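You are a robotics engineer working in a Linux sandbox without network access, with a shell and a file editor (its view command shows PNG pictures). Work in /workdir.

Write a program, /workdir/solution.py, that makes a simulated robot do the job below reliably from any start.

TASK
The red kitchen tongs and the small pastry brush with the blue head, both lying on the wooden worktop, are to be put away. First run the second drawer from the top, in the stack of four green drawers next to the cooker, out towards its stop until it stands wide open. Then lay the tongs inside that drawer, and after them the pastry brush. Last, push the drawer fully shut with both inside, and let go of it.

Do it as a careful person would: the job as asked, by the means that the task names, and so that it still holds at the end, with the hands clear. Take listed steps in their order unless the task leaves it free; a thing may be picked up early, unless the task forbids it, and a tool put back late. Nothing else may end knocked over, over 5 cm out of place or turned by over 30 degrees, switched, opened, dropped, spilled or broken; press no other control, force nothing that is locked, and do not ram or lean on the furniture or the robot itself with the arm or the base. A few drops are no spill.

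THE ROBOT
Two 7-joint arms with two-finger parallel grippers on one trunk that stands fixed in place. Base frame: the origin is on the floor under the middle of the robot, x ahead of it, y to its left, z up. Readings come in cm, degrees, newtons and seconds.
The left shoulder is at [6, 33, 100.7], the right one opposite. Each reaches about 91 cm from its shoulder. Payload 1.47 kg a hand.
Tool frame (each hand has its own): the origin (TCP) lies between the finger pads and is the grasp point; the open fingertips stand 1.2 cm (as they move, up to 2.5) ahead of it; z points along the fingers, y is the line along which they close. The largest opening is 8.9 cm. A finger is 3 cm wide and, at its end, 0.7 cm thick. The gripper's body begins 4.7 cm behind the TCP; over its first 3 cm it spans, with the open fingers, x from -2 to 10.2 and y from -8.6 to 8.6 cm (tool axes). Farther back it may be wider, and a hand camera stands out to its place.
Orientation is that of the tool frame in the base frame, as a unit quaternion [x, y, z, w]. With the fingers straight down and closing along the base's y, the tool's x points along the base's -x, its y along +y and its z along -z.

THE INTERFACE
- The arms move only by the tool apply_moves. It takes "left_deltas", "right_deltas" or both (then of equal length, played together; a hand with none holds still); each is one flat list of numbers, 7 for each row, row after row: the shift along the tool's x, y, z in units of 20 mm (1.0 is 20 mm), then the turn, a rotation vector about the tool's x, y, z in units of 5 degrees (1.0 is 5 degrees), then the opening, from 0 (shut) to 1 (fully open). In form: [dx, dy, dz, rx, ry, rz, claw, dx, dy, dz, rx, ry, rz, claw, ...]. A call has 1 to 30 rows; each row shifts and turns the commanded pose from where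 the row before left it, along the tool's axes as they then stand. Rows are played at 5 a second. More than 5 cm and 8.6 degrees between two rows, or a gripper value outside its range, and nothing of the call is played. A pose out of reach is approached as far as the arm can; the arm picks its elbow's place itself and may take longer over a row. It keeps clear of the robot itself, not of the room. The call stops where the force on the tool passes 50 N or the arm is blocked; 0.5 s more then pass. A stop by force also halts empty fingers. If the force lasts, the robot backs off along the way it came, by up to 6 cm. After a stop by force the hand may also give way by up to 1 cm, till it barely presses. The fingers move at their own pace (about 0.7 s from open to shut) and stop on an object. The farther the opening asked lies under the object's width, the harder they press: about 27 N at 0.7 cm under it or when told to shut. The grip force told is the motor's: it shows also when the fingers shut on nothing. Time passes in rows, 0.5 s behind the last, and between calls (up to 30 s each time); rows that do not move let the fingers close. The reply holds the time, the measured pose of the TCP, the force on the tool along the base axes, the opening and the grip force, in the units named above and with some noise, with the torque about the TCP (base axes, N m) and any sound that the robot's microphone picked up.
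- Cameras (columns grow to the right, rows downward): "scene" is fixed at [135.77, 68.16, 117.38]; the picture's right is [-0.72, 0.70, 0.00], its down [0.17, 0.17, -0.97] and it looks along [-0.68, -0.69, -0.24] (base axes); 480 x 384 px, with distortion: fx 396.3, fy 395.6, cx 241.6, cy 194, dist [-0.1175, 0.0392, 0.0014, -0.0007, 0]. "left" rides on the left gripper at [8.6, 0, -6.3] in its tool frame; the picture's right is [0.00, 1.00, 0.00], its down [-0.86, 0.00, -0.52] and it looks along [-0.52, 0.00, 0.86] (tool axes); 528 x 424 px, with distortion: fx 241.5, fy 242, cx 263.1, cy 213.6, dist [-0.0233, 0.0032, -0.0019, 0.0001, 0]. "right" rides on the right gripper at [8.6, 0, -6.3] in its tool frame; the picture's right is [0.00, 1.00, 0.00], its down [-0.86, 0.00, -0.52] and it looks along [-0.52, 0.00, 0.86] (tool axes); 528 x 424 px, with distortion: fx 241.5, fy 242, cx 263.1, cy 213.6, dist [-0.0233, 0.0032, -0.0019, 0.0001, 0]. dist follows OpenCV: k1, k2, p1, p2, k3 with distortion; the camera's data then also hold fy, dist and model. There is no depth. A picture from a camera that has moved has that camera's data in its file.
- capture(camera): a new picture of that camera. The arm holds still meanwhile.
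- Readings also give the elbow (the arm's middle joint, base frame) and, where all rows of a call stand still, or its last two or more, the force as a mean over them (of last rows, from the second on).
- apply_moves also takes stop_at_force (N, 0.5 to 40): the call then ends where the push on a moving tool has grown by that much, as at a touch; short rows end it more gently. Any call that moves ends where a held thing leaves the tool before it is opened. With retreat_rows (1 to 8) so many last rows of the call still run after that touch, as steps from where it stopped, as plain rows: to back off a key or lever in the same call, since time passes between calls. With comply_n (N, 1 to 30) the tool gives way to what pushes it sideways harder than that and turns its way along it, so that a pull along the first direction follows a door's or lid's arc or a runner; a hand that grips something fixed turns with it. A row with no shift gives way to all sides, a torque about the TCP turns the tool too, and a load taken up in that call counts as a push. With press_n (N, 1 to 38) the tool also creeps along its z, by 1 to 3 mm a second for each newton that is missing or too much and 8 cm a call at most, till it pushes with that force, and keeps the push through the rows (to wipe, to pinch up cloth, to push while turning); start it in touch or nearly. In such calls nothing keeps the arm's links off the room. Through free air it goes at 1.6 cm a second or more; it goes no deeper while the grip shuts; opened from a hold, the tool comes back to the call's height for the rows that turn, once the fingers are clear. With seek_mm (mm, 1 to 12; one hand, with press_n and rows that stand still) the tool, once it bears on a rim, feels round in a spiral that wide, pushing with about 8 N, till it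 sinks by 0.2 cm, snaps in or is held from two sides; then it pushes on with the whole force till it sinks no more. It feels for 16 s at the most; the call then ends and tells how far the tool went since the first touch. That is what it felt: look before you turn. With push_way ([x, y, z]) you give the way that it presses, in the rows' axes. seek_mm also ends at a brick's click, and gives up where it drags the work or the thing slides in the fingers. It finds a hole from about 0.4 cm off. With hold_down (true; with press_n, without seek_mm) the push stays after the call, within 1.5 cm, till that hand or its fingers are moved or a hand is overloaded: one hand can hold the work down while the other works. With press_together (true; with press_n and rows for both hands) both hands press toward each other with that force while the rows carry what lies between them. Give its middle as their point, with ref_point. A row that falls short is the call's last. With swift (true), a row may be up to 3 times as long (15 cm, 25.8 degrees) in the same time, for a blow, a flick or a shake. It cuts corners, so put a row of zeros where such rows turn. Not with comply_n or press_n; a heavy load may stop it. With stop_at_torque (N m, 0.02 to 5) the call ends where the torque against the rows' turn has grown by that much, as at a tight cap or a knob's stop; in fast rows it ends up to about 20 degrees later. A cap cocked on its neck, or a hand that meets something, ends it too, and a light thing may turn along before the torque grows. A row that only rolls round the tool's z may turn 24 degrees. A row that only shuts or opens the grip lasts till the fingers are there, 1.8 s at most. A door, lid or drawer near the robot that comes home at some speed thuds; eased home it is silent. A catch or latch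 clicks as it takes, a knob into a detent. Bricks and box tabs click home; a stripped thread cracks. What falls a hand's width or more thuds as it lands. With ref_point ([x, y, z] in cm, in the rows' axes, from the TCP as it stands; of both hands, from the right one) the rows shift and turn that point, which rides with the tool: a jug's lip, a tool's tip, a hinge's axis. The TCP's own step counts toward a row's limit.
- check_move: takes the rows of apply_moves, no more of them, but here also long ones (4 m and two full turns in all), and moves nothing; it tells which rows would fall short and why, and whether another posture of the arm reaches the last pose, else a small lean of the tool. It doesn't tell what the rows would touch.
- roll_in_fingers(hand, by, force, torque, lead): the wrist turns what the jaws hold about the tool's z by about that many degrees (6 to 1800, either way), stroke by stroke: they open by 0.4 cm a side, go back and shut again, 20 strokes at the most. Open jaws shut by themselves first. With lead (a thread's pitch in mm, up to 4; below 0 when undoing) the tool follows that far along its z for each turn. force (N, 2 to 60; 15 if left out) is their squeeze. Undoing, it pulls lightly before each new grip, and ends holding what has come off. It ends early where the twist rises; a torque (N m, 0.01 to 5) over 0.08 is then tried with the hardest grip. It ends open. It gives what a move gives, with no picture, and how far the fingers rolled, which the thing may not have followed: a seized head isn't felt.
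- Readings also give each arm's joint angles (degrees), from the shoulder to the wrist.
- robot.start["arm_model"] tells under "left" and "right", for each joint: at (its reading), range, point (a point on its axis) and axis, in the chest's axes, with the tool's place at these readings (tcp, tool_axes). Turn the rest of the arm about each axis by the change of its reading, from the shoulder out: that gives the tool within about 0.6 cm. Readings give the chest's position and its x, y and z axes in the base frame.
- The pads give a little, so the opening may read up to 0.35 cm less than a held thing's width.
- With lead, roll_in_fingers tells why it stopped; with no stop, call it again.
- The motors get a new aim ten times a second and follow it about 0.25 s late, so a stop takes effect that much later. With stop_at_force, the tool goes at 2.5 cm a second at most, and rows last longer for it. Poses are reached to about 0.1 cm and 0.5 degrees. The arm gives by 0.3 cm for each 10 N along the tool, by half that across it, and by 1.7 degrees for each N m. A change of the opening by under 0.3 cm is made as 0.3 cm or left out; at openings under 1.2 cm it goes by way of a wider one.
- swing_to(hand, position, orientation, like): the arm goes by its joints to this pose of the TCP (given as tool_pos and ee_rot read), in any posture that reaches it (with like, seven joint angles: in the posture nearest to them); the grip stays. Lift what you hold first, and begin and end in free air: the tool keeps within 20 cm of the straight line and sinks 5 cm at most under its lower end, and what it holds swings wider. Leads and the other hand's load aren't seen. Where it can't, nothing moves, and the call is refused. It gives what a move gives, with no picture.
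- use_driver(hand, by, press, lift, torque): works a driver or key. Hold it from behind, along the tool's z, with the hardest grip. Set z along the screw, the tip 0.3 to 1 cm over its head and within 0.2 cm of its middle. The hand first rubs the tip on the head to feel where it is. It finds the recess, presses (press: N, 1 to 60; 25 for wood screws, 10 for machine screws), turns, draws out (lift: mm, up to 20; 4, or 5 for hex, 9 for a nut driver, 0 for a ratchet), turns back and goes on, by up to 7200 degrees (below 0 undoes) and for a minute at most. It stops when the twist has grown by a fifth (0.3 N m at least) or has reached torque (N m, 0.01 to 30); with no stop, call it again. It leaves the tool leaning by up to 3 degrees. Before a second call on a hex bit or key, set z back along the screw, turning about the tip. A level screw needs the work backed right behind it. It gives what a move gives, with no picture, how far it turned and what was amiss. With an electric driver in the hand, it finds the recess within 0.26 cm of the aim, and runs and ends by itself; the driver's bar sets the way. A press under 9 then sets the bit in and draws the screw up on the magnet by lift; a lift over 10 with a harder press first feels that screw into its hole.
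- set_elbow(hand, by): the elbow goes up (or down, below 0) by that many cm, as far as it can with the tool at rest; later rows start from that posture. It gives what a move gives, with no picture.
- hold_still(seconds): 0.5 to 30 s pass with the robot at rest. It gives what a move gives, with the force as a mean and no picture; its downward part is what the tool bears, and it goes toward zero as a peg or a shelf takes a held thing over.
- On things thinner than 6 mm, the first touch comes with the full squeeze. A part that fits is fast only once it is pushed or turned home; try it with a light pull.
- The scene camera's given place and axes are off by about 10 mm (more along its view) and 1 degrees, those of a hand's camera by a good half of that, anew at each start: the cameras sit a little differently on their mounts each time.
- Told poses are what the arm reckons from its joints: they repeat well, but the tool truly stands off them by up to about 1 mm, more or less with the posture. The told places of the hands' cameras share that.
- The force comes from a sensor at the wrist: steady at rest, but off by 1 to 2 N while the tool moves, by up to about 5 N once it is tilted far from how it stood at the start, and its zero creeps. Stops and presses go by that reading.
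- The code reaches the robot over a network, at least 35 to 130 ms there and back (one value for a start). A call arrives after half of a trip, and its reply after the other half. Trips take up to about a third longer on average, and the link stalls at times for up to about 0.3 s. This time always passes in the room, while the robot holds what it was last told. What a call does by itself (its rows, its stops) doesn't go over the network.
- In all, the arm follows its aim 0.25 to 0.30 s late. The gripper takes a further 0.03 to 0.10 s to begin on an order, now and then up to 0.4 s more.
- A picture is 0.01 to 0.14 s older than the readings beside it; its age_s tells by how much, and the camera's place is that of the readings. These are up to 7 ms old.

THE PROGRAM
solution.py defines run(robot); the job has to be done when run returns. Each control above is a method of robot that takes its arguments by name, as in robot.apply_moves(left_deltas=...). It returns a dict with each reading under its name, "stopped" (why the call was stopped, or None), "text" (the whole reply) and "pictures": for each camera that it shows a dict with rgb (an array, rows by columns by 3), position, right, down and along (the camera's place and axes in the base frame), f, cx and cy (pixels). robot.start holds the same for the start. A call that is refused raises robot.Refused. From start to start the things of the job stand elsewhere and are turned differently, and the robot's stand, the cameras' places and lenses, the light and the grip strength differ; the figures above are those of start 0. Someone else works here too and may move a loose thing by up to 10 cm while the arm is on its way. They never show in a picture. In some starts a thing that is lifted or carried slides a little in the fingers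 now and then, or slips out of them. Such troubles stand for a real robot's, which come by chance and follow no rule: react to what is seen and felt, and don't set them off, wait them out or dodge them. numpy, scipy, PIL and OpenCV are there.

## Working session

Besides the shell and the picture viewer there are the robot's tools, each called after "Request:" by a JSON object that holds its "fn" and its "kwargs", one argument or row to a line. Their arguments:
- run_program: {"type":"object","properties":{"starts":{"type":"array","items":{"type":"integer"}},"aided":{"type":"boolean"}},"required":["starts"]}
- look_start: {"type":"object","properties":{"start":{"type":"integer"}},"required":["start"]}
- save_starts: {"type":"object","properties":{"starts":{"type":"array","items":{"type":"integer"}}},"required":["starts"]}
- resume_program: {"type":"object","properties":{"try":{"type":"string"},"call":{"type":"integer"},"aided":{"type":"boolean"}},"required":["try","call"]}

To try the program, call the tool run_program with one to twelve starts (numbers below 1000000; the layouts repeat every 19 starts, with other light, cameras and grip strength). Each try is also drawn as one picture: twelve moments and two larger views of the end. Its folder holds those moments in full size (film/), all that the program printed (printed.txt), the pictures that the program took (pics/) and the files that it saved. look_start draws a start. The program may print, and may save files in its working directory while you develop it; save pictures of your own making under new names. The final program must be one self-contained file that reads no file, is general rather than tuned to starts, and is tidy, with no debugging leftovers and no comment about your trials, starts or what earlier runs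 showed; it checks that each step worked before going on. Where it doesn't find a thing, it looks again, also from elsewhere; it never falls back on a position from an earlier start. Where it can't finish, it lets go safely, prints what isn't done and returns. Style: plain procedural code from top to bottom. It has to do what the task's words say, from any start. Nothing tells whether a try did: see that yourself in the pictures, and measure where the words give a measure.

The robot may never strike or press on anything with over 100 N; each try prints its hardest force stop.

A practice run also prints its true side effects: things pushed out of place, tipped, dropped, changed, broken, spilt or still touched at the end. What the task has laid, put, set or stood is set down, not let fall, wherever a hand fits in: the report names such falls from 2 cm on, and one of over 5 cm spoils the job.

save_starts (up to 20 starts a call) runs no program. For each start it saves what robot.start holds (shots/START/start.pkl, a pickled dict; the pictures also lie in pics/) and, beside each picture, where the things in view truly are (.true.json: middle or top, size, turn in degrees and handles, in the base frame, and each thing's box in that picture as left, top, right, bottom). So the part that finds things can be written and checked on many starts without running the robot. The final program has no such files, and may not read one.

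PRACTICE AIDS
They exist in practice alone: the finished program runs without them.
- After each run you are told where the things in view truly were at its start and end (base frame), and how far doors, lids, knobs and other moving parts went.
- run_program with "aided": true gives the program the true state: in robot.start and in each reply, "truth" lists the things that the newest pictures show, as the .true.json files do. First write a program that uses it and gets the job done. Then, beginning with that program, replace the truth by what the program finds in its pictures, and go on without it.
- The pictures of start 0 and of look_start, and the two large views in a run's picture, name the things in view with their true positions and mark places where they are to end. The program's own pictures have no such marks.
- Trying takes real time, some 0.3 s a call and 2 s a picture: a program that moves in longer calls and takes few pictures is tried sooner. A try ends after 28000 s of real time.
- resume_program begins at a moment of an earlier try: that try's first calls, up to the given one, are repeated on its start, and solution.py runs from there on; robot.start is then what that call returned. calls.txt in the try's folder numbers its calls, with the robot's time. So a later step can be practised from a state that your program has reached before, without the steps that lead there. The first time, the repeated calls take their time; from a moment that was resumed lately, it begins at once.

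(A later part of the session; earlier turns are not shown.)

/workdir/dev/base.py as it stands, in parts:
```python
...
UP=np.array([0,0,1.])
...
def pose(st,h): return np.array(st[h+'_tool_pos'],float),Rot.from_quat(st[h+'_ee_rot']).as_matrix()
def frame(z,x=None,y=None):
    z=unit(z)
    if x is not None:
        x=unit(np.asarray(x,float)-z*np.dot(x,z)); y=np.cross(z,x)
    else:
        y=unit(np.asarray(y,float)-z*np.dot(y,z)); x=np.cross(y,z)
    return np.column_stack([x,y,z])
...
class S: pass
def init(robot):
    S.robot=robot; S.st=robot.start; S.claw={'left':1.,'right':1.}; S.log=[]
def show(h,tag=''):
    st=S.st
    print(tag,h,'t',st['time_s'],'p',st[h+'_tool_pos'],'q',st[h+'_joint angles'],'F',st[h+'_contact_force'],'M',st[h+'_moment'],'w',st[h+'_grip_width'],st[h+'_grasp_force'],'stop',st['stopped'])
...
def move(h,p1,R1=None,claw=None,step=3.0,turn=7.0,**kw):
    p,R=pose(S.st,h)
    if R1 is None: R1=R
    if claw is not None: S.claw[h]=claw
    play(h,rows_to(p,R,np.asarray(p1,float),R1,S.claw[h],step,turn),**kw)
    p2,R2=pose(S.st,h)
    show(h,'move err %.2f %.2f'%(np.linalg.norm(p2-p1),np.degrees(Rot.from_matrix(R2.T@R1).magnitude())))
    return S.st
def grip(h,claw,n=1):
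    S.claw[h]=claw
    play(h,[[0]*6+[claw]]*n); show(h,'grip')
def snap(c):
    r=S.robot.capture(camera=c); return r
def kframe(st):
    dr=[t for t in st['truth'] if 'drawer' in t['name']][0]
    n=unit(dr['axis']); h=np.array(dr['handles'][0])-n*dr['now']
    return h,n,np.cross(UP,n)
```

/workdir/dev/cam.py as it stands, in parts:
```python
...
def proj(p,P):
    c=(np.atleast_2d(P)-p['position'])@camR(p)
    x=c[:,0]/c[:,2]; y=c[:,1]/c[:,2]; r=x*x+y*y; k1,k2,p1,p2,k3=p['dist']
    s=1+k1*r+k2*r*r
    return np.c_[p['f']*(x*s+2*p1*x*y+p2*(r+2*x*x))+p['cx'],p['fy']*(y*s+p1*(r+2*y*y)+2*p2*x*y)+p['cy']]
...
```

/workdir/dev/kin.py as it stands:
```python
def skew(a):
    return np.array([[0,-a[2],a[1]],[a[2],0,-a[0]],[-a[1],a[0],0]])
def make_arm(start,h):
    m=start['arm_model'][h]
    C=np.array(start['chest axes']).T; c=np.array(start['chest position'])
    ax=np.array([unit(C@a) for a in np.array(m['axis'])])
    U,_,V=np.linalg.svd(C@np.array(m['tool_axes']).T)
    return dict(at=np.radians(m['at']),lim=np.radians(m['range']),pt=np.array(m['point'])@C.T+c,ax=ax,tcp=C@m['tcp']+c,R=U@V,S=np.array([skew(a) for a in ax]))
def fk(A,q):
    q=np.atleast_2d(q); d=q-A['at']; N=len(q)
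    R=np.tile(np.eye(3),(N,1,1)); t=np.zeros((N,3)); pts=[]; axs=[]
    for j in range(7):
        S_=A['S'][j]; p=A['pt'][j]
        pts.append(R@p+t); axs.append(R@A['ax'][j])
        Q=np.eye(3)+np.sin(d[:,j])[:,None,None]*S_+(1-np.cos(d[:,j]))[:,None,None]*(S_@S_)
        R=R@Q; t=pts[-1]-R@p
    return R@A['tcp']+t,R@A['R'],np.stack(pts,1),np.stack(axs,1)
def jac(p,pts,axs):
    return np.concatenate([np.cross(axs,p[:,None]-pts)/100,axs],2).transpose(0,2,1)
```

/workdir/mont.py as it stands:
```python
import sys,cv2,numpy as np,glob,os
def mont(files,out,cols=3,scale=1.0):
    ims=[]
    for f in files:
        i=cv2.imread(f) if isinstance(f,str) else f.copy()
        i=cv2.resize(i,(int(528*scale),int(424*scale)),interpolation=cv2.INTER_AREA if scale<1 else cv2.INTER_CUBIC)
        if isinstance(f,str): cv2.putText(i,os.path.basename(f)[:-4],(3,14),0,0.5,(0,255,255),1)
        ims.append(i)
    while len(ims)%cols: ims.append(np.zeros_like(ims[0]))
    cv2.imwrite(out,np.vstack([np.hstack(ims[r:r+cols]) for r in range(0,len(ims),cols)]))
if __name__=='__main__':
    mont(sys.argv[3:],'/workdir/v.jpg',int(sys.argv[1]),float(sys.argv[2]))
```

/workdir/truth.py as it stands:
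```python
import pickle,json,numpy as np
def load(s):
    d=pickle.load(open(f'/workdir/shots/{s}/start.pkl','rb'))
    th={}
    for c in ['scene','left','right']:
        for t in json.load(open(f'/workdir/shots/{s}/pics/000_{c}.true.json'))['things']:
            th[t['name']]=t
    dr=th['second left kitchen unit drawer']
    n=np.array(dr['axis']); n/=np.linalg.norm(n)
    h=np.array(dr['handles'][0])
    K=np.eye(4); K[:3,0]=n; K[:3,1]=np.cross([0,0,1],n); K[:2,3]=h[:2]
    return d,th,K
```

```bash
cd /workdir; cat >> dev/kin.py <<'E'
def pose_error(p,R,p1,R1):
    return np.concatenate([(p1-p)/100,Rot.from_matrix(R1@R.transpose(0,2,1)).as_rotvec()],1)
def ik(A,q,p1,R1,steps,damp=1e-4,cap=0.4):
    for _ in range(steps):
        p,R,pts,axs=fk(A,q); J=jac(p,pts,axs); e=pose_error(p,R,p1,R1)
        dq=(J.transpose(0,2,1)@np.linalg.solve(J@J.transpose(0,2,1)+damp*np.eye(6),e[:,:,None]))[:,:,0]
        q=np.clip(q+dq*np.minimum(1,cap/(abs(dq).max(1,keepdims=True)+1e-9)),A['lim'][:,0],A['lim'][:,1])
    p,R,_,_=fk(A,q); e=pose_error(p,R,p1,R1)
    return q,np.linalg.norm(e[:,:3],axis=1)*100+np.degrees(np.linalg.norm(e[:,3:],axis=1))/5
HAND=np.array([[0,2.5,-9.5,4],[0,-2.5,-9.5,4],[0,0,-14,4.5],[0,0,-19,4.5],[0,0,-24.5,5.5],[8.9,0,-7.2,2.6],[6,0,-9.5,2],[-4.5,0,-10,2.5]])
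def spheres(A,q,w=8.9):
    p,R,pts,axs=fk(A,q)
    H=np.vstack([HAND,[[0,s*(w/2+1.7),-4,1.7] for s in(1,-1)],[[0,s*(w/2+2),-6.7,2.2] for s in(1,-1)]])
    hand=p[:,None]+np.einsum('nij,kj->nki',R,H[:,:3])
    sh,up,el,wr=pts[:,1],pts[:,2],pts[:,3],pts[:,4]
    f=axs[:,4]*np.sign(((el-wr)*axs[:,4]).sum(1))[:,None]
    arm=np.stack([wr,wr+7*f,wr+15*f,wr+24*f,el,(sh+3*up)/4,(sh+up)/2,sh],1)
    return np.concatenate([hand,arm],1),np.r_[H[:,3],7.5,7.5,6,8,9.5,7,7,10]
E
cat > dev/t2.py <<'E'
import sys,re; sys.path.insert(0,'/workdir'); sys.path.insert(0,'/workdir/dev')
exec(open('/workdir/dev/base.py').read()); exec(open('/workdir/dev/kin.py').read())
from truth import load
from cam import *
ims=[]
for s in (9,2,12,6):
    d,th,K=load(s); p=d['pictures']['scene']; im=cv2.resize(p['rgb'][:,:,::-1],None,fx=2,fy=2,interpolation=cv2.INTER_CUBIC)
    for h in ('left','right'):
        A=make_arm(d,h); c,r=spheres(A,np.radians(d[h+'_joint angles']))
        for ci,ri in zip(c[0],r):
            u=proj(p,ci)[0]*2+.5; z=(ci-p['position'])@p['along']
            cv2.circle(im,tuple(u.astype(int)),int(2*ri*p['f']/z),(0,0,255) if h=='left' else (255,0,0),1)
    ims.append(im[:500])
cv2.imwrite('/workdir/v.jpg',np.vstack([np.hstack([ims[0][:,400:],ims[1][:,:560]]),np.hstack([ims[2][:,400:],ims[3][:,400:]])]))
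E
python3 dev/t2.py
cat > dev/t3.py <<'E'
import sys,re; sys.path.insert(0,'/workdir')
exec(open('/workdir/dev/base.py').read()); exec(open('/workdir/dev/kin.py').read())
from truth import load
def boxd(c,lo,hi): return np.linalg.norm(np.maximum(np.maximum(np.array(lo)-c,c-np.array(hi)),0),axis=-1)
rng=np.random.default_rng(0)
for s in (0,1,6,14,15,2,7,4):
    d,th,K=load(s); n,v=K[:3,0],K[:3,1]; h0=K[:3,3]+62.4*UP
    for h in ('left','right'):
        A=make_arm(d,h); C=[]
        for t in (20,30,40,50,60):
            for ph in (-40,-20,0,20,40):
                for sg in (1,-1):
                    z=-n*np.cos(np.radians(t))-UP*np.sin(np.radians(t)); R=frame(z,x=sg*v)@Rot.from_euler('y',sg*ph,degrees=True).as_matrix()
                    for k in range(6): C.append((t,ph,sg,R))
        R1=np.array([c[3] for c in C]); N=len(C)
        az=np.arctan2(*(h0-A['pt'][0])[1::-1])*A['ax'][0][2]
        q=np.radians([0,30,0,70,0,30,0])+rng.normal(size=(N,7))*np.radians([30,15,30,10,30,30,80]); q[:,0]+=az
        q,e=ik(A,q,h0,R1,40,1e-3); ok=e<0.1; far=np.zeros(N); 
        for x in np.arange(0,47,2.):
            q,e=ik(A,q,h0+x*n,R1,3); c,r=spheres(A,q,2); c=c[:,:-2]; r=r[:-2]
            m=np.degrees(np.minimum(q-A['lim'][:,0],A['lim'][:,1]-q).min(1))
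            cl=np.minimum((boxd(c,[-13,-46,67],[18,46,74])-r).min(1),(np.linalg.norm((c-A['pt'][0])[:,:14,:2],axis=2)-r[:14]-7).min(1))
            ok&=(e<0.1)&(m>12)&(cl>2)&(q[:,3]>np.radians(35)); far[ok]=x
        best={}
        for c,f in zip(C,far): best[c[:2]]=max(best.get(c[:2],0),f)
        print(s,h,' | '.join(f"{t}: "+' '.join('%2d'%best[t,ph] for ph in (-40,-20,0,20,40)) for t in (20,30,40,50,60)))
E
time python3 dev/t3.py
```

```text
0 left 20: 32  4  0 46  0 | 30: 32 32 34 46  0 | 40: 34 34 38 46  0 | 50:  0 38 40  0  0 | 60:  0 40 46  0  0
0 right 20: 30 32 30  0  0 | 30: 32 36 36  0  0 | 40: 34 40 42  0  0 | 50: 30 46 46  0  0 | 60: 40 46 46  0  0
1 left 20: 26 22 36 46 46 | 30: 28 26 38 46 46 | 40: 30 30 32 46 46 | 50: 32 34 44 46  0 | 60: 36 44 46 46  0
1 right 20: 26 28 24  0  0 | 30: 28 32 32  0  0 | 40: 30 34 36  0  0 | 50: 32 40 42  0  0 | 60: 36 46 46  0  0
6 left 20: 22 24 32 42 46 | 30: 22 24 22 44 46 | 40: 24 30 38 46 46 | 50: 28 34 44 46 46 | 60: 32 42 46 46  0
6 right 20: 22 24 28  6  0 | 30: 22 26 34 20  0 | 40: 24 30 38 28  0 | 50: 28 36 44 34  0 | 60: 30 42 46 38  0
14 left 20: 16 20 20 36 46 | 30: 18 22 24 26 46 | 40: 20 24 28 42 46 | 50: 22 30 34 46 46 | 60: 26 38 34 46 46
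14 right 20: 16 20 24 28  0 | 30: 18 22 28 34  0 | 40: 20 24 32 38  0 | 50: 16 30 40 44  0 | 60: 20 38 44 46  0
15 left 20:  0 10 14 26 38 | 30:  0 12 12 26 38 | 40:  0 14 22 32 38 | 50:  0 20 30 36  0 | 60:  0  0 34 38  0
15 right 20:  0 10 16 26 36 | 30:  2 12 18 28 38 | 40:  4 14 22 32 38 | 50:  4 20 30 36 40 | 60:  6 12 34 38 42
2 left 20:  0  8 28 24 22 | 30:  0 20 32 26 22 | 40:  0 28 38 30 24 | 50:  0 32 44 36 28 | 60:  0 38 46 42 24
2 right 20: 46 42 32 24 18 | 30: 46 44 26 20 22 | 40: 46 46 30 30 24 | 50: 46 46 44 34 28 | 60:  0 46 46 42 32
7 left 20:  0  0  0 30  0 | 30:  0  0 14 34 32 | 40:  0  0 24 40 34 | 50:  0  0 30 46 38 | 60:  0  0 36 46 42
7 right 20:  0 46 42 24 32 | 30:  0 46 44 30 32 | 40:  0 46 44 34 34 | 50:  0 46 46 40 38 | 60:  0 46 46 46 42
4 left 20:  0  0  0  0  0 | 30:  0  0  0  0  0 | 40:  0  0  0  0  0 | 50:  0  0  0  0  0 | 60:  0  0  0  0  0
4 right 20: 40 46 46 42 36 | 30: 46 46 46 46 40 | 40: 46 46 46 46 44 | 50:  0 46 46 46 46 | 60:  0 46 46 46 46
real	0m3.248s
user	0m3.365s
sys	0m0.056s
```

View /workdir/v.jpg

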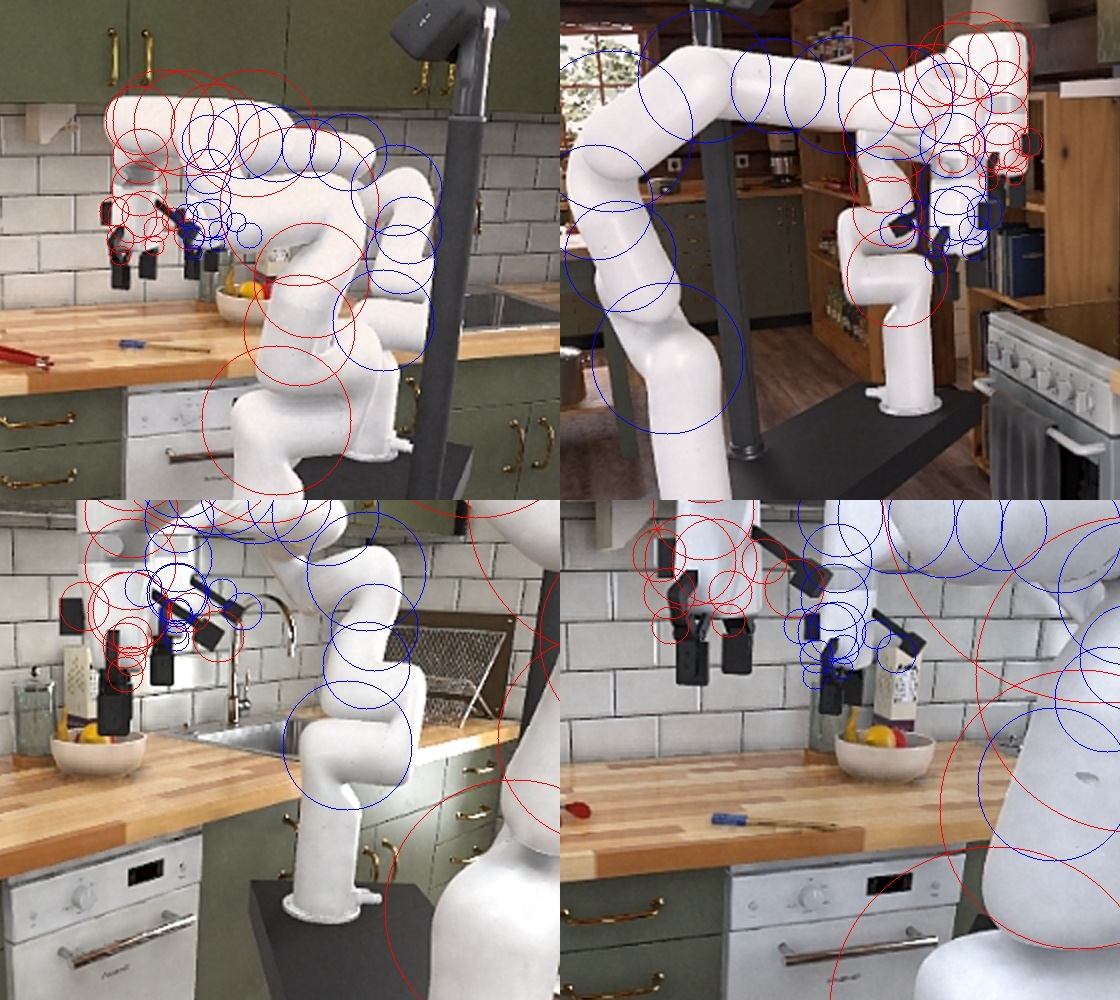

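```bash
cd /workdir; cat > dev/ex2.py <<'E'
def swing(h,p,R,like=None):
    kw={} if like is None else dict(like=[float(x) for x in like])
    S.st=S.robot.swing_to(hand=h,position=[float(x) for x in p],orientation=[float(x) for x in Rot.from_matrix(R).as_quat()],**kw)
    show(h,'swing'); print('   like',like)
def near(A,h,p,R,q0=None):
    q=np.radians([S.st[h+'_joint angles'] if q0 is None else q0])
    q,e=ik(A,q,p,R[None],60,1e-3,0.2); print('ik',np.degrees(q),e); return np.degrees(q[0])
def run(robot):
    init(robot)
    h,n,v=kframe(robot.start)
    A={a:make_arm(robot.start,a) for a in ('left','right')}
    K=lambda a,b,z: np.array([h[0],h[1],0])+a*n+b*v+z*UP
    def tilt(t): return -n*np.cos(np.radians(t))-UP*np.sin(np.radians(t))
    move('right',K(15,45,108))
    R=frame(tilt(50),x=v)@Rot.from_euler('y',20,degrees=True).as_matrix()
    p=K(0,0,62.4)
    swing('left',p-22*R[:,2],R,near(A['left'],'left',p-22*R[:,2],R,[40,20,0,80,0,30,-90]))
    print(S.st['text'][:200])
    snap('left')
    r=robot.check_move(left_deltas=[0,0,11,0,0,0,1]+list(R.T@n*23)+[0,0,0,0]); print(r)
    r=robot.check_move(left_deltas=[0,0,25,0,0,0,1]); print(r)
    move('left',p-6*R[:,2],claw=0.35); snap('left')
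    move('left',p,step=0.5,stop_at_force=6); snap('left')
    grip('left',0); snap('left'); snap('scene')
    for x in (0.5,1,2,4,8):
        move('left',p+x*n,R,step=0.4)
    for x in (20,32,42):
        move('left',p+x*n,R,step=1.5); print([t['now'] for t in snap('scene')['truth'] if 'second' in t['name']])
    move('left',p+47*n,R,step=0.2,stop_at_force=10); print(S.st['text'])
    print([t['now'] for t in snap('scene')['truth'] if 'second' in t['name']])
    p1,_=pose(S.st,'left')
    move('left',p1-0.5*n,R,step=0.2)
    grip('left',0.35)
    p1,_=pose(S.st,'left')
    move('left',p1-6*R[:,2],R,step=1)
    move('left',p1-6*R[:,2]+20*UP,R)
    snap('left')
    move('left',K(55,-25,100),claw=1)
    Rr=frame(-UP,x=v)
    swing('right',K(22,8,92),Rr,near(A['right'],'right',K(22,8,92),Rr)); snap('right')
    Rr=frame(-UP,x=v+n)
    move('right',K(22,0,82),Rr); snap('right')
    Rr=frame(-UP,x=n)
    move('right',K(22,0,75),Rr); snap('right')
    move('right',K(20,0,64),Rr,claw=0); snap('right')
    move('right',K(20,0,52),Rr,step=0.2,stop_at_force=3); snap('right')
    move('right',K(20,0,95),Rr)
    move('right',K(-6,20,93),Rr)
    move('right',K(-6,20,88),Rr,step=0.1,stop_at_force=3)
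    move('right',K(-6,20,95),Rr); snap('scene')
E
cat dev/base.py dev/kin.py dev/ex2.py > solution.py
```

```text
(no output)
```

Request:
{"fn": "run_program", "kwargs": {
  "starts": [12],
  "aided": true
}}

```text
start 12: the program crashed; ended at 21 s after 19 calls; force stops 0; side effects: run u1 drawer3 is still touched; picture: runs/003_start12/film.png
truly, at the start (base frame, cm): second left kitchen unit drawer middle [85.4, -25.3, 61.0], slid to 0.0 (shut 0.0, open 45.5); tongs middle [71.8, -17.7, 88.2], turned -80.0 degrees; pastry brush middle [75.0, -52.2, 87.6], turned -53.0 degrees; dishwasher program dial middle [45.4, -33.1, 75.1], turned to 0.0 degrees (shut 0.0, open 240.0); dishwasher power button middle [53.1, -26.6, 74.5], slid to -0.0 (shut 0.0, open 0.2)
truly, at the end (base frame, cm): second left kitchen unit drawer middle [71.2, -11.1, 61.0], slid to 19.99 (shut 0.0, open 45.5); tongs middle [71.8, -17.7, 88.2], turned -80.0 degrees; second left kitchen unit drawer inside top [75.7, -15.6, 59.2], turned -135.0 degrees; pastry brush middle [75.0, -52.2, 87.6], turned -53.0 degrees; dishwasher power button middle [53.1, -26.6, 74.5], slid to -0.0 (shut 0.0, open 0.2); dishwasher program dial middle [45.4, -33.1, 75.1], turned to 0.0 degrees (shut 0.0, open 240.0); cooker front right knob middle [89.6, 13.2, 78.7], turned to 180.0 degrees (shut 180.0, open 0.0); dishwasher start button middle [28.3, -51.4, 74.5], slid to -0.0 (shut 0.0, open 0.2); pot holder middle [84.6, -19.1, 46.2], turned -136.0 degrees
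truly, parts that move: second left kitchen unit drawer slides from 0 (shut) to 455 (open) mm: 0 at the start, 0 to 199.9 on the way, 199.9 at the end; dishwasher program dial turns from 0 (shut) to 240 (open) degrees: 0 at the start, 0 to 0 on the way, 0 at the end; dishwasher power button slides from 0 (shut) to 2 (open) mm: -0 at the start, -0 to -0 on the way, -0 at the end; dishwasher start button slides from 0 (shut) to 2 (open) mm: -0 at the start, -0 to -0 on the way, -0 at the end; cooker front right knob turns from 180 (shut) to 0 (open) degrees: 180 at the start, 180 to 180 on the way, 180 at the end; cooker back right knob turns from 180 (shut) to 0 (open) degrees: 180 at the start, 180 to 180 on the way, 180 at the end; top left kitchen unit drawer slides from 0 (shut) to 455 (open) mm: 0 at the start, 0 to 0 on the way, 0 at the end; oven temperature knob turns from 0 (shut) to 260 (open) degrees: -0 at the start, -0 to -0 on the way, -0 at the end
ntre': [85.4, -25.3, 74.5], 'handles': [[68.4, -8.3, 76.0]], 'moves': 'slides', 'axis': [-0.71, 0.71, 0.0], 'now': 0.0, 'shut_open': [0.0, 45.5]}, {'name': 'dishwasher program dial', 'centre': [45.4, -33.1, 75.1], 'handles': [[45.2, -32.9, 75.1]], 'moves': 'turns', 'axis': [0.71, -0.71, 0.0], 'pivot': [46.2, -33.9, 75.1], 'now': 0.0, 'shut_open': [0.0, 240.0]}, {'name': 'dishwasher start button', 'centre': [28.3, -51.4, 74.5], 'handles': [[28.2, -51.3, 74.5]], 'moves': 'slides', 'axis': [0.71, -0.71, 0.0], 'now': -0.0, 'shut_open': [0.0, 0.2]}], 'pictures': {}}
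move err 0.11 0.55 left t 6.2 p [67.37, -4.33, 66.77] q [-0.9, 73.3, 38.2, 81.1, 19.2, 11.9, -155.2] F [0.7, 0.4, -0.3] M [-0.07, 0.05, -0.07] w 3.08 0.1 stop None
move err 0.04 0.20 left t 9.3 p [68.39, -8.26, 62.39] q [7.6, 83.8, 36.1, 64.9, 17.2, 14.6, -152.6] F [0.6, 0.3, -0.2] M [-0.03, 0.04, -0.06] w 3.08 0.1 stop None
grip left t 10.7 p [68.38, -8.27, 62.42] q [7.6, 83.8, 36.1, 65.0, 17.2, 14.5, -152.6] F [0.4, -0.1, 0.0] M [0.03, 0.01, 0.01] w 1.16 24.8 stop None
move err 0.39 0.32 left t 11.9 p [68.34, -8.2, 62.42] q [7.0, 83.8, 36.7, 65.5, 17.2, 14.2, -153.2] F [7.4, -6.2, 0.0] M [0.15, -0.09, -0.12] w 1.16 24.4 stop None
move err 0.16 0.36 left t 13.2 p [67.8, -7.71, 62.39] q [5.5, 82.9, 37.5, 68.7, 17.3, 12.5, -154.0] F [11.9, -9.2, -0.2] M [0.07, -0.05, -0.33] w 1.16 24.8 stop None
move err 0.38 0.36 left t 14.4 p [66.71, -6.62, 62.41] q [3.2, 80.8, 38.0, 74.1, 17.5, 10.5, -154.7] F [2.2, -2.7, 0.6] M [0.06, -0.26, -0.07] w 1.16 24.6 stop None
move err 0.08 0.24 left t 16.1 p [65.52, -5.42, 62.43] q [-0.2, 79.5, 39.7, 79.8, 17.4, 7.9, -156.6] F [2.8, -2.1, 0.8] M [0.17, -0.2, -0.09] w 1.16 25.1 stop None
move err 0.06 0.31 left t 18.7 p [62.78, -2.69, 62.41] q [-8.7, 78.3, 43.6, 91.6, 9.7, 2.2, -154.7] F [4.2, -1.1, 1.6] M [0.11, 0.08, -0.19] w 1.16 24.5 stop None
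move err 0.05 0.35 left t 21.2 p [54.23, 5.88, 62.41] q [-28.1, 74.4, 45.4, 119.0, -4.3, -9.4, -151.8] F [3.9, -0.5, 1.7] M [0.1, -0.19, -0.04] w 1.16 24.6 stop None
Traceback (most recent call last):
  File "solution.py", line 116, in run
    move('left',p+x*n,R,step=1.5); print([t['now'] for t in snap('scene')['truth'] if 'second' in t['name']])
                                          ~^^^^^^^
KeyError: 'now'
```

```bash
cd /workdir; grep -v "^\[{" runs/003_start12/printed.txt | head -12 | cut -c1-420; sed -i "s/t\['now'\] for t in snap/t.get('now',t) for t in snap/; s/; print(r)/; print(r['text'],{k:v for k,v in r.items() if k not in('truth','text')})/" dev/ex2.py; cat dev/base.py dev/kin.py dev/ex2.py > solution.py
```

```text
move err 0.06 0.11 right t 1.8 p [25.96, -29.46, 107.97] q [58.6, -63.2, -22.9, 138.1, -20.8, 102.3, -136.7] F [0.4, 0.0, 0.1] M [0.0, 0.07, -0.01] w 8.87 0.1 stop None
ik [[ -10.61   43.92   33.11  104.58   48.28   22.32 -175.  ]] [0.]
swing left t 4.0 p [64.33, 6.48, 78.21] q [-11.0, 44.1, 33.5, 104.6, 47.5, 22.3, -174.4] F [0.3, -0.1, -0.1] M [0.01, 0.01, -0.03] w 8.87 0.1 stop None
   like [ -10.61   43.92   33.11  104.58   48.28   22.32 -175.  ]
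time_s: 4.0
left_tool_pos: [64.33, 6.48, 78.21]
left_ee_rot: [-0.3, 0.877, -0.374, -0.023]
left_contact_force: [0.3, -0.1, -0.1]
left_moment: [0.01, 0.01, -0.03]
left_grip_width: 8.87
left_grasp_force
{'stopped': None, 'text': 'every row is in reach', 'every row is in reach': '', 'truth': [{'name': 'second left kitchen unit drawer', 'centre': [85.4, -25.3, 61.0], 'handles': [[68.4, -8.3, 62.4]], 'moves': 'slides', 'axis': [-0.71, 0.71, 0.0], 'now': 0.0, 'shut_open': [0.0, 45.5]}, {'name': 'tongs', 'centre': [71.8, -17.7, 88.2], 'size': [26.9, 4.5, 3.0], 'yaw': -80.0, 'tilt': 2, 'foot_top_z': [86.3, 90.2], 'handles
```

Request:
{"fn": "run_program", "kwargs": {
  "starts": [12],
  "aided": true
}}

```text
start 12: the program ran to its end; ended at 68 s after 47 calls; force stops 0; side effects: none; picture: runs/004_start12/film.png
truly, at the start (base frame, cm): second left kitchen unit drawer middle [85.4, -25.3, 61.0], slid to 0.0 (shut 0.0, open 45.5); tongs middle [71.8, -17.7, 88.2], turned -80.0 degrees; pastry brush middle [75.0, -52.2, 87.6], turned -53.0 degrees; dishwasher program dial middle [45.4, -33.1, 75.1], turned to 0.0 degrees (shut 0.0, open 240.0); dishwasher power button middle [53.1, -26.6, 74.5], slid to -0.0 (shut 0.0, open 0.2)
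truly, at the end (base frame, cm): second left kitchen unit drawer middle [53.5, 6.6, 61.0], slid to 45.13 (shut 0.0, open 45.5); tongs middle [71.8, -17.7, 88.2], turned -80.0 degrees; second left kitchen unit drawer inside top [57.9, 2.2, 59.2], turned -135.0 degrees; dishwasher power button middle [53.1, -26.6, 74.5], slid to -0.0 (shut 0.0, open 0.2); dishwasher program dial middle [45.4, -33.1, 75.1], turned to 0.0 degrees (shut 0.0, open 240.0); top left kitchen unit drawer middle [85.4, -25.3, 74.5], slid to 0.0 (shut 0.0, open 45.5)
truly, parts that move: second left kitchen unit drawer slides from 0 (shut) to 455 (open) mm: 0 at the start, 0 to 455 on the way, 451.3 at the end; dishwasher program dial turns from 0 (shut) to 240 (open) degrees: 0 at the start, 0 to 0 on the way, 0 at the end; dishwasher power button slides from 0 (shut) to 2 (open) mm: -0 at the start, -0 to -0 on the way, -0 at the end; dishwasher start button slides from 0 (shut) to 2 (open) mm: -0 at the start, -0 to -0 on the way, -0 at the end; cooker front right knob turns from 180 (shut) to 0 (open) degrees: 180 at the start, 180 to 180 on the way, 180 at the end; cooker back right knob turns from 180 (shut) to 0 (open) degrees: 180 at the start, 180 to 180 on the way, 180 at the end; top left kitchen unit drawer slides from 0 (shut) to 455 (open) mm: 0 at the start, 0 to 0 on the way, 0 at the end; oven temperature knob turns from 0 (shut) to 260 (open) degrees: -0 at the start, -0 to -0 on the way, -0 at the end
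 -22.6, -11.3, -166.8] F [0.8, 0.2, -0.5] M [-0.06, 0.06, -0.08] w 3.13 0.0 stop None
move err 0.04 0.36 left t 35.2 p [35.42, 27.54, 66.76] q [-85.5, 59.2, 41.0, 157.5, -37.6, 0.9, -156.5] F [0.6, 0.0, -0.3] M [-0.01, 0.04, -0.06] w 3.13 0.2 stop None
move err 0.14 0.30 left t 37.2 p [35.33, 27.55, 86.66] q [-132.7, 62.1, 100.2, 167.3, -27.3, 38.7, -139.3] F [0.7, 0.2, -0.2] M [-0.04, 0.05, -0.08] w 3.13 0.0 stop None
move err 0.05 0.35 left t 40.0 p [47.2, 48.25, 99.96] q [-114.1, 61.9, 99.4, 115.0, -17.4, 74.6, -147.7] F [0.5, 0.3, 0.0] M [-0.03, 0.04, -0.06] w 8.87 0.1 stop None
ik [[  25.71   15.89   15.82  105.46   -4.99   59.33 -175.  ]] [1.32]
swing right t 42.4 p [47.2, 1.68, 91.96] q [5.2, 19.5, 39.3, 104.8, -14.1, 60.8, -175.1] F [0.0, 0.3, -0.3] M [-0.04, -0.01, 0.0] w 8.87 0.0 stop None
   like [  25.71   15.89   15.82  105.46   -4.99   59.33 -175.  ]
move err 0.06 0.34 right t 44.9 p [52.83, 7.21, 82.03] q [21.0, 40.2, 25.4, 88.5, -19.9, 55.6, -127.4] F [0.3, 0.3, 0.5] M [-0.05, 0.04, 0.0] w 8.87 0.0 stop None
move err 0.10 0.34 right t 47.0 p [52.9, 7.3, 75.07] q [28.2, 45.7, 15.5, 89.1, -14.7, 47.3, -85.7] F [0.1, 0.2, 0.5] M [-0.02, 0.01, 0.0] w 8.87 0.0 stop None
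move err 0.10 0.18 right t 48.7 p [54.18, 5.9, 63.96] q [28.5, 59.5, 12.7, 84.8, -18.0, 37.6, -85.7] F [0.0, 0.2, 0.0] M [-0.03, 0.0, 0.0] w 0.0 18.4 stop None
move err 9.62 0.18 right t 52.2 p [54.19, 5.91, 61.62] q [28.9, 62.8, 12.2, 82.8, -18.4, 36.1, -85.5] F [0.0, 0.4, 0.5] M [-0.05, -0.03, 0.01] w 0.0 18.1 stop stopped in row 14 (right hand): the force on the tool changed by as much as was asked; the commanded pose now lies on the row's line, as far along as the tool got
move err 0.15 0.24 right t 55.3 p [54.33, 5.74, 94.92] q [23.7, 31.9, 20.8, 78.3, -11.3, 71.7, -90.0] F [0.1, 0.0, -0.4] M [-0.01, 0.01, 0.0] w 0.0 18.8 stop None
move err 0.12 0.41 right t 58.2 p [58.43, -26.64, 93.09] q [-5.1, 13.1, 12.9, 107.1, -3.1, 60.0, -126.1] F [0.0, 0.3, -0.1] M [-0.03, 0.0, -0.01] w 0.0 18.4 stop None
move err 1.43 0.57 right t 67.2 p [58.5, -26.68, 89.43] q [-4.8, 16.1, 12.7, 109.2, -4.3, 55.6, -125.1] F [-0.4, 0.0, 0.7] M [-0.01, -0.03, 0.0] w 0.0 18.6 stop stopped in row 9 (right hand): the force on the tool changed by as much as was asked; the commanded pose now lies on the row's line, as far along as the tool got
move err 0.06 0.14 right t 68.3 p [58.47, -26.63, 95.0] q [-5.1, 12.3, 13.1, 104.9, -3.2, 63.2, -125.9] F [0.0, 0.2, -0.5] M [-0.04, 0.01, 0.0] w 0.0 18.4 stop None
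```

```bash
cd /workdir; grep -v "^\[{" runs/004_start12/printed.txt | sed -n '9,11p;19,29p;45,50p' | cut -c1-520;  python3 mont.py 4 0.8 $(ls runs/004_start12/pics/*.png | grep -v 000_ | sed -n '1,2p;4p;8,16p')
```

```text
left_moment: [0.01, 0.01, -0.03]
left_grip_width: 8.87
left_grasp_force
move err 0.33 0.35 left t 14.4 p [66.74, -6.66, 62.41] q [3.2, 81.0, 38.1, 74.1, 17.5, 10.2, -154.8] F [2.3, -3.4, 0.8] M [0.05, -0.19, -0.02] w 1.16 24.7 stop None
move err 0.03 0.23 left t 16.1 p [65.55, -5.49, 62.42] q [0.1, 79.5, 39.5, 79.7, 17.4, 7.7, -156.3] F [2.0, -3.1, 0.6] M [0.06, -0.17, -0.01] w 1.16 24.7 stop None
move err 0.07 0.18 left t 18.7 p [62.75, -2.71, 62.39] q [-8.4, 78.1, 43.4, 91.7, 10.4, 2.0, -154.9] F [1.3, -3.0, 1.1] M [0.15, -0.21, -0.03] w 1.16 24.8 stop None
move err 0.04 0.05 left t 21.2 p [54.23, 5.82, 62.4] q [-28.2, 74.4, 45.9, 118.9, -1.5, -9.0, -154.3] F [0.8, -4.1, -0.3] M [0.1, -0.23, 0.02] w 1.16 25.3 stop None
[19.99, {'name': 'second left kitchen unit drawer inside', 'top': [75.7, -15.6, 59.2], 'size': [30.0, 46.6], 'yaw': -135.0}]
move err 0.08 0.32 left t 23.6 p [45.7, 14.36, 62.4] q [-46.8, 71.5, 43.5, 138.5, -10.1, -13.6, -159.0] F [0.5, -3.8, -0.3] M [-0.03, -0.09, -0.08] w 1.16 24.7 stop None
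[32.04, {'name': 'second left kitchen unit drawer inside', 'top': [67.1, -7.0, 59.2], 'size': [30.0, 46.6], 'yaw': -135.0}]
move err 0.10 0.39 left t 25.7 p [38.62, 21.45, 62.41] q [-63.5, 68.1, 38.1, 150.5, -18.9, -12.2, -164.8] F [1.0, -4.4, -3.8] M [-0.07, -0.08, -0.19] w 1.16 24.9 stop None
[42.06, {'name': 'second left kitchen unit drawer inside', 'top': [60.1, 0.0, 59.2], 'size': [30.0, 46.6], 'yaw': -135.0}]
move err 1.47 0.37 left t 30.7 p [36.17, 23.86, 62.42] q [-69.8, 66.6, 35.7, 153.5, -22.7, -10.4, -167.1] F [1.4, -0.5, -0.3] M [-0.01, 0.02, -0.04] w 1.16 25.0 stop stopped in row 22 (left hand): the force on the tool changed by as much as was asked; the commanded pose now lies on the row's line, as far along as the tool got
time_s: 30.7
right_elbow: [-4.7, -54.5, 118.3]
left joints allow a turn about the tool's z of: [160.0, -360.0]
chest position: [-0.01, 0.01, 100.71]
chest axes: [[1.0, 0.0, 0.0], [0.0, 1.0, 0.0], [0.0, 0.0, 1.0]]
stopped in row 22 (left hand): the force on the tool changed by as much as was asked; the commanded pose now lies on the row's line, as far along as the tool got
[45.5, {'name': 'second left kitchen unit drawer inside', 'top': [57.6, 2.5, 59.2], 'size': [30.0, 46.6], 'yaw': -135.0}]
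```

View /workdir/v.jpg

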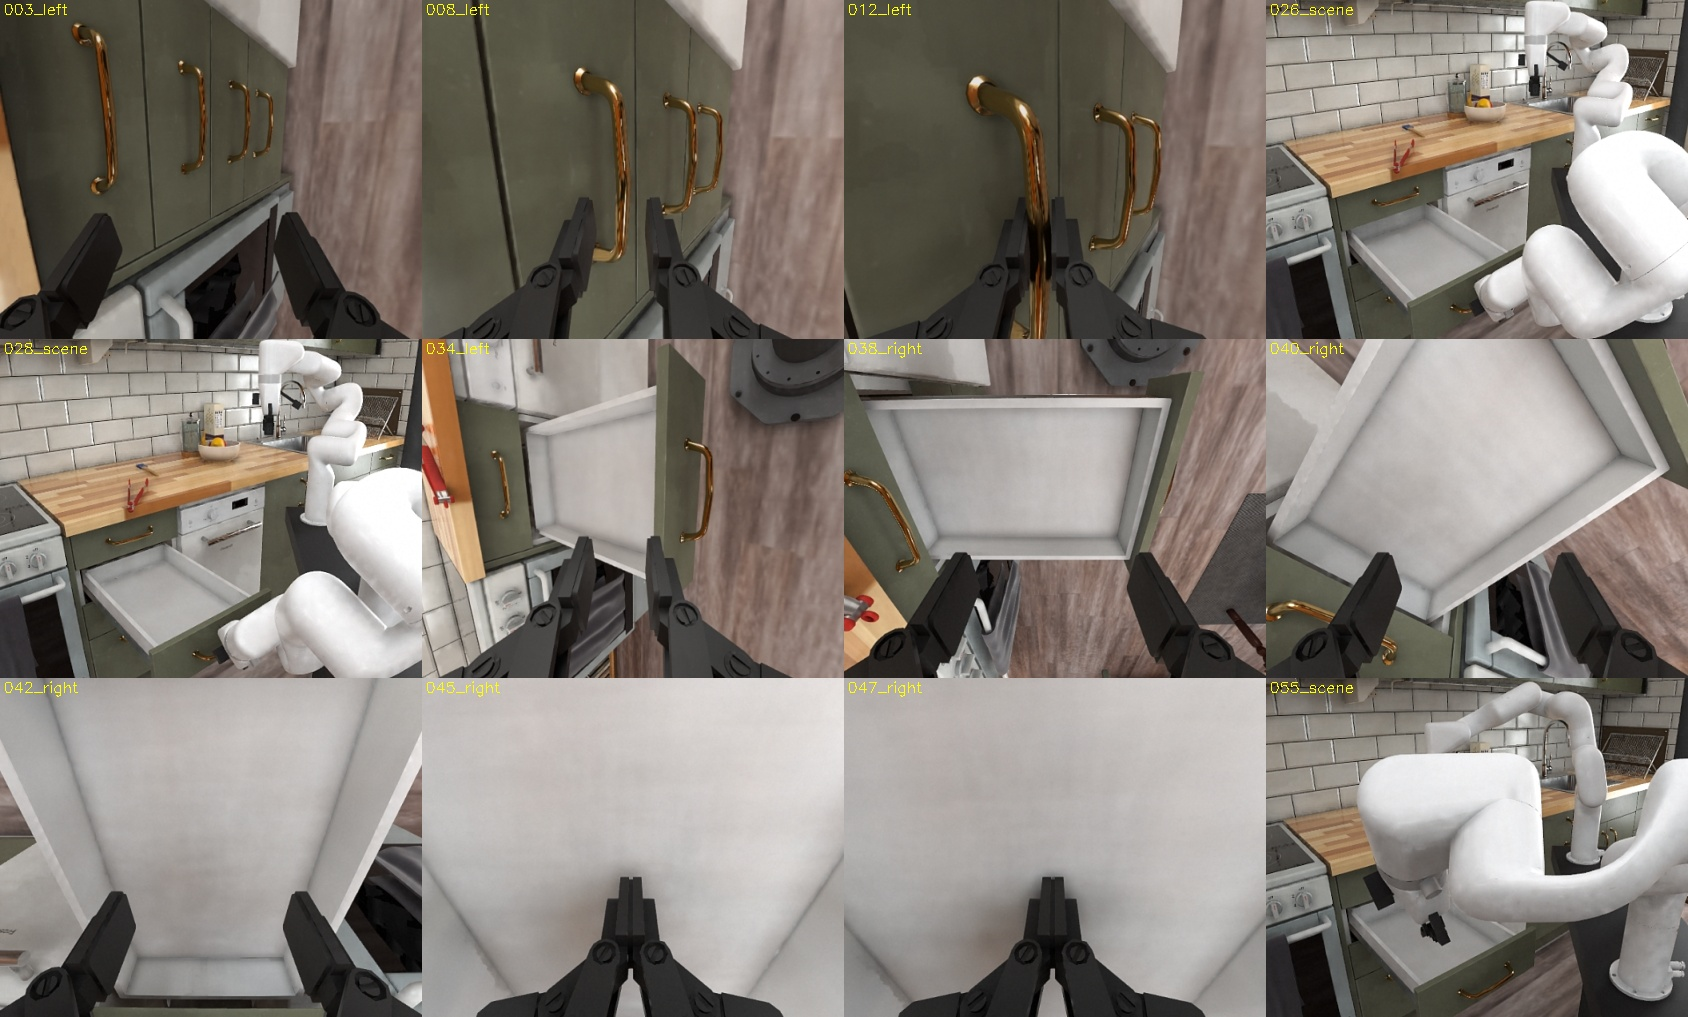

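```bash
cd /workdir; sed -n '1,/^def run/p' dev/ex2.py | head -n -1 > dev/ex3.py; cat >> dev/ex3.py <<'E'
def tr(r):
    print('  ',[(t['name'][:5],t['centre'],t['yaw'],t['tilt']) for t in r['truth'] if t['name'] in('tongs','pastry brush')])
def run(robot):
    init(robot)
    h,n,v=kframe(robot.start)
    A={a:make_arm(robot.start,a) for a in ('left','right')}
    T={t['name']:t for t in robot.start['truth']}
    move('left',[32,40,110])
    t=T['tongs']; a=np.array([np.cos(np.radians(t['yaw'])),np.sin(np.radians(t['yaw'])),0])
    g=np.array(t['handles'][0])+2*a; g[2]=89.9
    R=frame(-UP,x=a)
    swing('right',g+12*UP,R,near(A['right'],'right',g+12*UP,R,[20,20,0,80,0,60,-60])); tr(snap('right'))
    R2=R@Rot.from_euler('y',25,degrees=True).as_matrix()
    move('right',g+14*UP+5*a,R2); snap('right')
    move('right',g+8*UP-7*a,R2); snap('right')
    move('right',g+5*UP,R); snap('right')
    move('right',g,R,step=0.5,stop_at_force=4); snap('right')
    S.st=robot.hold_still(seconds=3); show('right','zero')
    for c in (0.6,0.5,0.4,0.3,0.2,0):
        grip('right',c)
    tr(snap('right'))
    move('right',g+6*UP,R,step=1); tr(snap('right')); snap('scene')
    S.st=robot.hold_still(seconds=3); show('right','load')
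    move('right',g+6*UP-10*n,R); tr(snap('scene'))
    move('right',g-1*UP-10*n+8*v,R,step=0.2,stop_at_force=3)
    grip('right',0.7); tr(snap('right'))
    move('right',g+12*UP-10*n+8*v,R); tr(snap('right'))
    t=T['pastry brush']; a=np.array([np.cos(np.radians(t['yaw'])),np.sin(np.radians(t['yaw'])),0])
    g=np.array(t['centre']); g[2]=89.65
    R=frame(-UP,x=a)
    move('right',g+12*UP,R,claw=1); snap('right')
    R2=R@Rot.from_euler('y',25,degrees=True).as_matrix()
    move('right',g+8*UP-6*a,R2); snap('right')
    move('right',g+4*UP,R,claw=0.55); snap('right')
    move('right',g,R,step=0.3,stop_at_force=4)
    grip('right',0); tr(snap('right'))
    move('right',g+6*UP,R,step=1); tr(snap('right')); snap('scene')
    move('right',g-1*UP,R,step=0.2,stop_at_force=3)
    grip('right',0.5); tr(snap('right'))
    move('right',g+10*UP,R)
    r=robot.check_move(right_deltas=list(R.T@(-n*25))+[0,0,0,1]); print(r['text'])
E
cat dev/base.py dev/kin.py dev/ex3.py > solution.py
```

```text
(no output)
```

Request:
{"fn": "run_program", "kwargs": {
  "starts": [8],
  "aided": true
}}

```text
start 8: the program ran to its end; ended at 71 s after 49 calls; force stops 0; side effects: none; picture: runs/005_start8/film.png
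truly, at the start (base frame, cm): second left kitchen unit drawer middle [85.4, -25.3, 61.0], slid to 0.0 (shut 0.0, open 45.5); tongs middle [69.5, -19.5, 88.3], turned -85.0 degrees; pastry brush middle [56.2, -34.0, 87.6], turned -32.0 degrees; dishwasher program dial middle [45.4, -33.1, 75.1], turned to 0.0 degrees (shut 0.0, open 240.0); dishwasher power button middle [53.1, -26.6, 74.5], slid to -0.0 (shut 0.0, open 0.2)
truly, at the end (base frame, cm): second left kitchen unit drawer middle [85.4, -25.3, 61.0], slid to 0.0 (shut 0.0, open 45.5); tongs middle [72.3, -31.1, 88.5], turned -85.0 degrees; pastry brush middle [56.3, -34.1, 87.6], turned -32.0 degrees; dishwasher power button middle [53.1, -26.6, 74.5], slid to -0.0 (shut 0.0, open 0.2); dishwasher program dial middle [45.4, -33.1, 75.1], turned to 0.0 degrees (shut 0.0, open 240.0); top left kitchen unit drawer middle [85.4, -25.3, 74.5], slid to 0.0 (shut 0.0, open 45.5); lemon middle [46.3, -72.4, 94.7], turned 169.0 degrees; banana middle [53.0, -76.9, 94.2], turned 175.0 degrees; fruit bowl middle [46.0, -75.7, 90.9], turned 135.0 degrees
truly, parts that move: second left kitchen unit drawer slides from 0 (shut) to 455 (open) mm: 0 at the start, 0 to 0 on the way, 0 at the end; dishwasher program dial turns from 0 (shut) to 240 (open) degrees: 0 at the start, 0 to 0 on the way, 0 at the end; dishwasher power button slides from 0 (shut) to 2 (open) mm: -0 at the start, -0 to -0 on the way, -0 at the end; top left kitchen unit drawer slides from 0 (shut) to 455 (open) mm: 0 at the start, 0 to 0 on the way, 0 at the end; cooker front right knob turns from 180 (shut) to 0 (open) degrees: 180 at the start, 180 to 180 on the way, 180 at the end
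6 p [70.71, -30.05, 90.44] q [17.6, 40.8, -22.9, 72.1, 15.8, 70.1, 79.3] F [0.5, 0.1, -0.2] M [-0.02, 0.08, 0.0] w 6.25 0.0 stop None
   [('tongs', [72.3, -31.1, 88.5], -85.0, 0), ('pastr', [56.2, -34.0, 87.6], -32.0, 0)]
move err 0.13 0.13 right t 47.3 p [69.19, -31.21, 101.9] q [15.6, 35.9, -23.8, 60.9, 13.8, 85.6, 80.0] F [0.0, -0.2, 0.4] M [0.04, 0.01, 0.01] w 6.25 0.0 stop None
   [('tongs', [72.3, -31.1, 88.5], -85.0, 0), ('pastr', [56.2, -34.0, 87.6], -32.0, 0)]
move err 0.18 0.24 right t 49.8 p [56.19, -33.88, 101.51] q [17.8, 4.8, -19.6, 103.6, 1.6, 71.7, 29.7] F [0.2, 0.2, 0.4] M [-0.03, 0.03, -0.01] w 8.84 0.0 stop None
move err 0.10 0.24 right t 51.4 p [51.16, -30.79, 97.73] q [18.9, -16.1, -10.1, 138.4, -29.3, 41.5, 60.1] F [-0.1, 0.5, 0.7] M [-0.02, 0.05, -0.03] w 8.84 0.1 stop None
move err 0.12 0.35 right t 53.0 p [56.24, -34.11, 93.68] q [17.5, 8.6, -19.8, 112.2, 3.5, 60.2, 28.2] F [0.0, 0.1, -0.1] M [-0.03, 0.0, -0.01] w 4.84 0.0 stop None
move err 0.21 0.35 right t 56.5 p [56.12, -33.84, 89.54] q [17.2, 11.3, -19.2, 116.0, 4.7, 53.7, 27.7] F [0.0, 0.2, 0.3] M [-0.02, 0.0, -0.01] w 4.84 0.0 stop None
grip right t 57.8 p [56.13, -33.87, 89.59] q [17.2, 11.0, -19.2, 116.4, 4.7, 53.3, 27.7] F [-0.4, 0.6, 1.6] M [-0.06, 0.1, -0.02] w 2.09 28.3 stop None
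   [('tongs', [72.3, -31.1, 88.5], -85.0, 0), ('pastr', [56.2, -34.0, 87.6], -32.0, 0)]
move err 0.02 0.46 right t 59.9 p [56.2, -33.99, 95.67] q [17.4, 7.1, -19.3, 110.5, 2.1, 62.9, 29.4] F [0.3, 0.1, -0.5] M [-0.02, 0.05, -0.01] w 2.09 27.8 stop None
   [('tongs', [72.3, -31.1, 88.5], -85.0, 0), ('pastr', [56.3, -34.1, 93.7], -32.0, 1)]
move err 0.91 0.23 right t 68.2 p [56.23, -33.96, 89.56] q [16.6, 11.1, -18.6, 116.3, 4.6, 53.2, 27.6] F [0.7, 0.1, 0.5] M [-0.04, 0.05, 0.01] w 2.09 27.7 stop stopped in row 4 (right hand): the force on the tool changed by as much as was asked; the commanded pose now lies on the row's line, as far along as the tool got
grip right t 69.5 p [56.23, -33.96, 89.56] q [16.6, 11.1, -18.6, 116.3, 4.6, 53.2, 27.6] F [0.5, 0.2, 0.3] M [-0.04, 0.07, 0.0] w 4.44 0.1 stop None
   [('tongs', [72.3, -31.1, 88.5], -85.0, 0), ('pastr', [56.3, -34.1, 87.6], -32.0, 0)]
move err 0.07 0.16 right t 71.0 p [56.19, -34.06, 99.61] q [16.6, 5.4, -18.5, 105.9, 1.8, 69.0, 29.5] F [0.4, 0.3, 0.1] M [-0.04, 0.06, 0.01] w 4.49 0.0 stop None
right hand would fall short: row 1 (row 1: the arm is stretched; short by 27.7 cm and 0.0 degrees; no clear posture reaches the last pose from here)
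```

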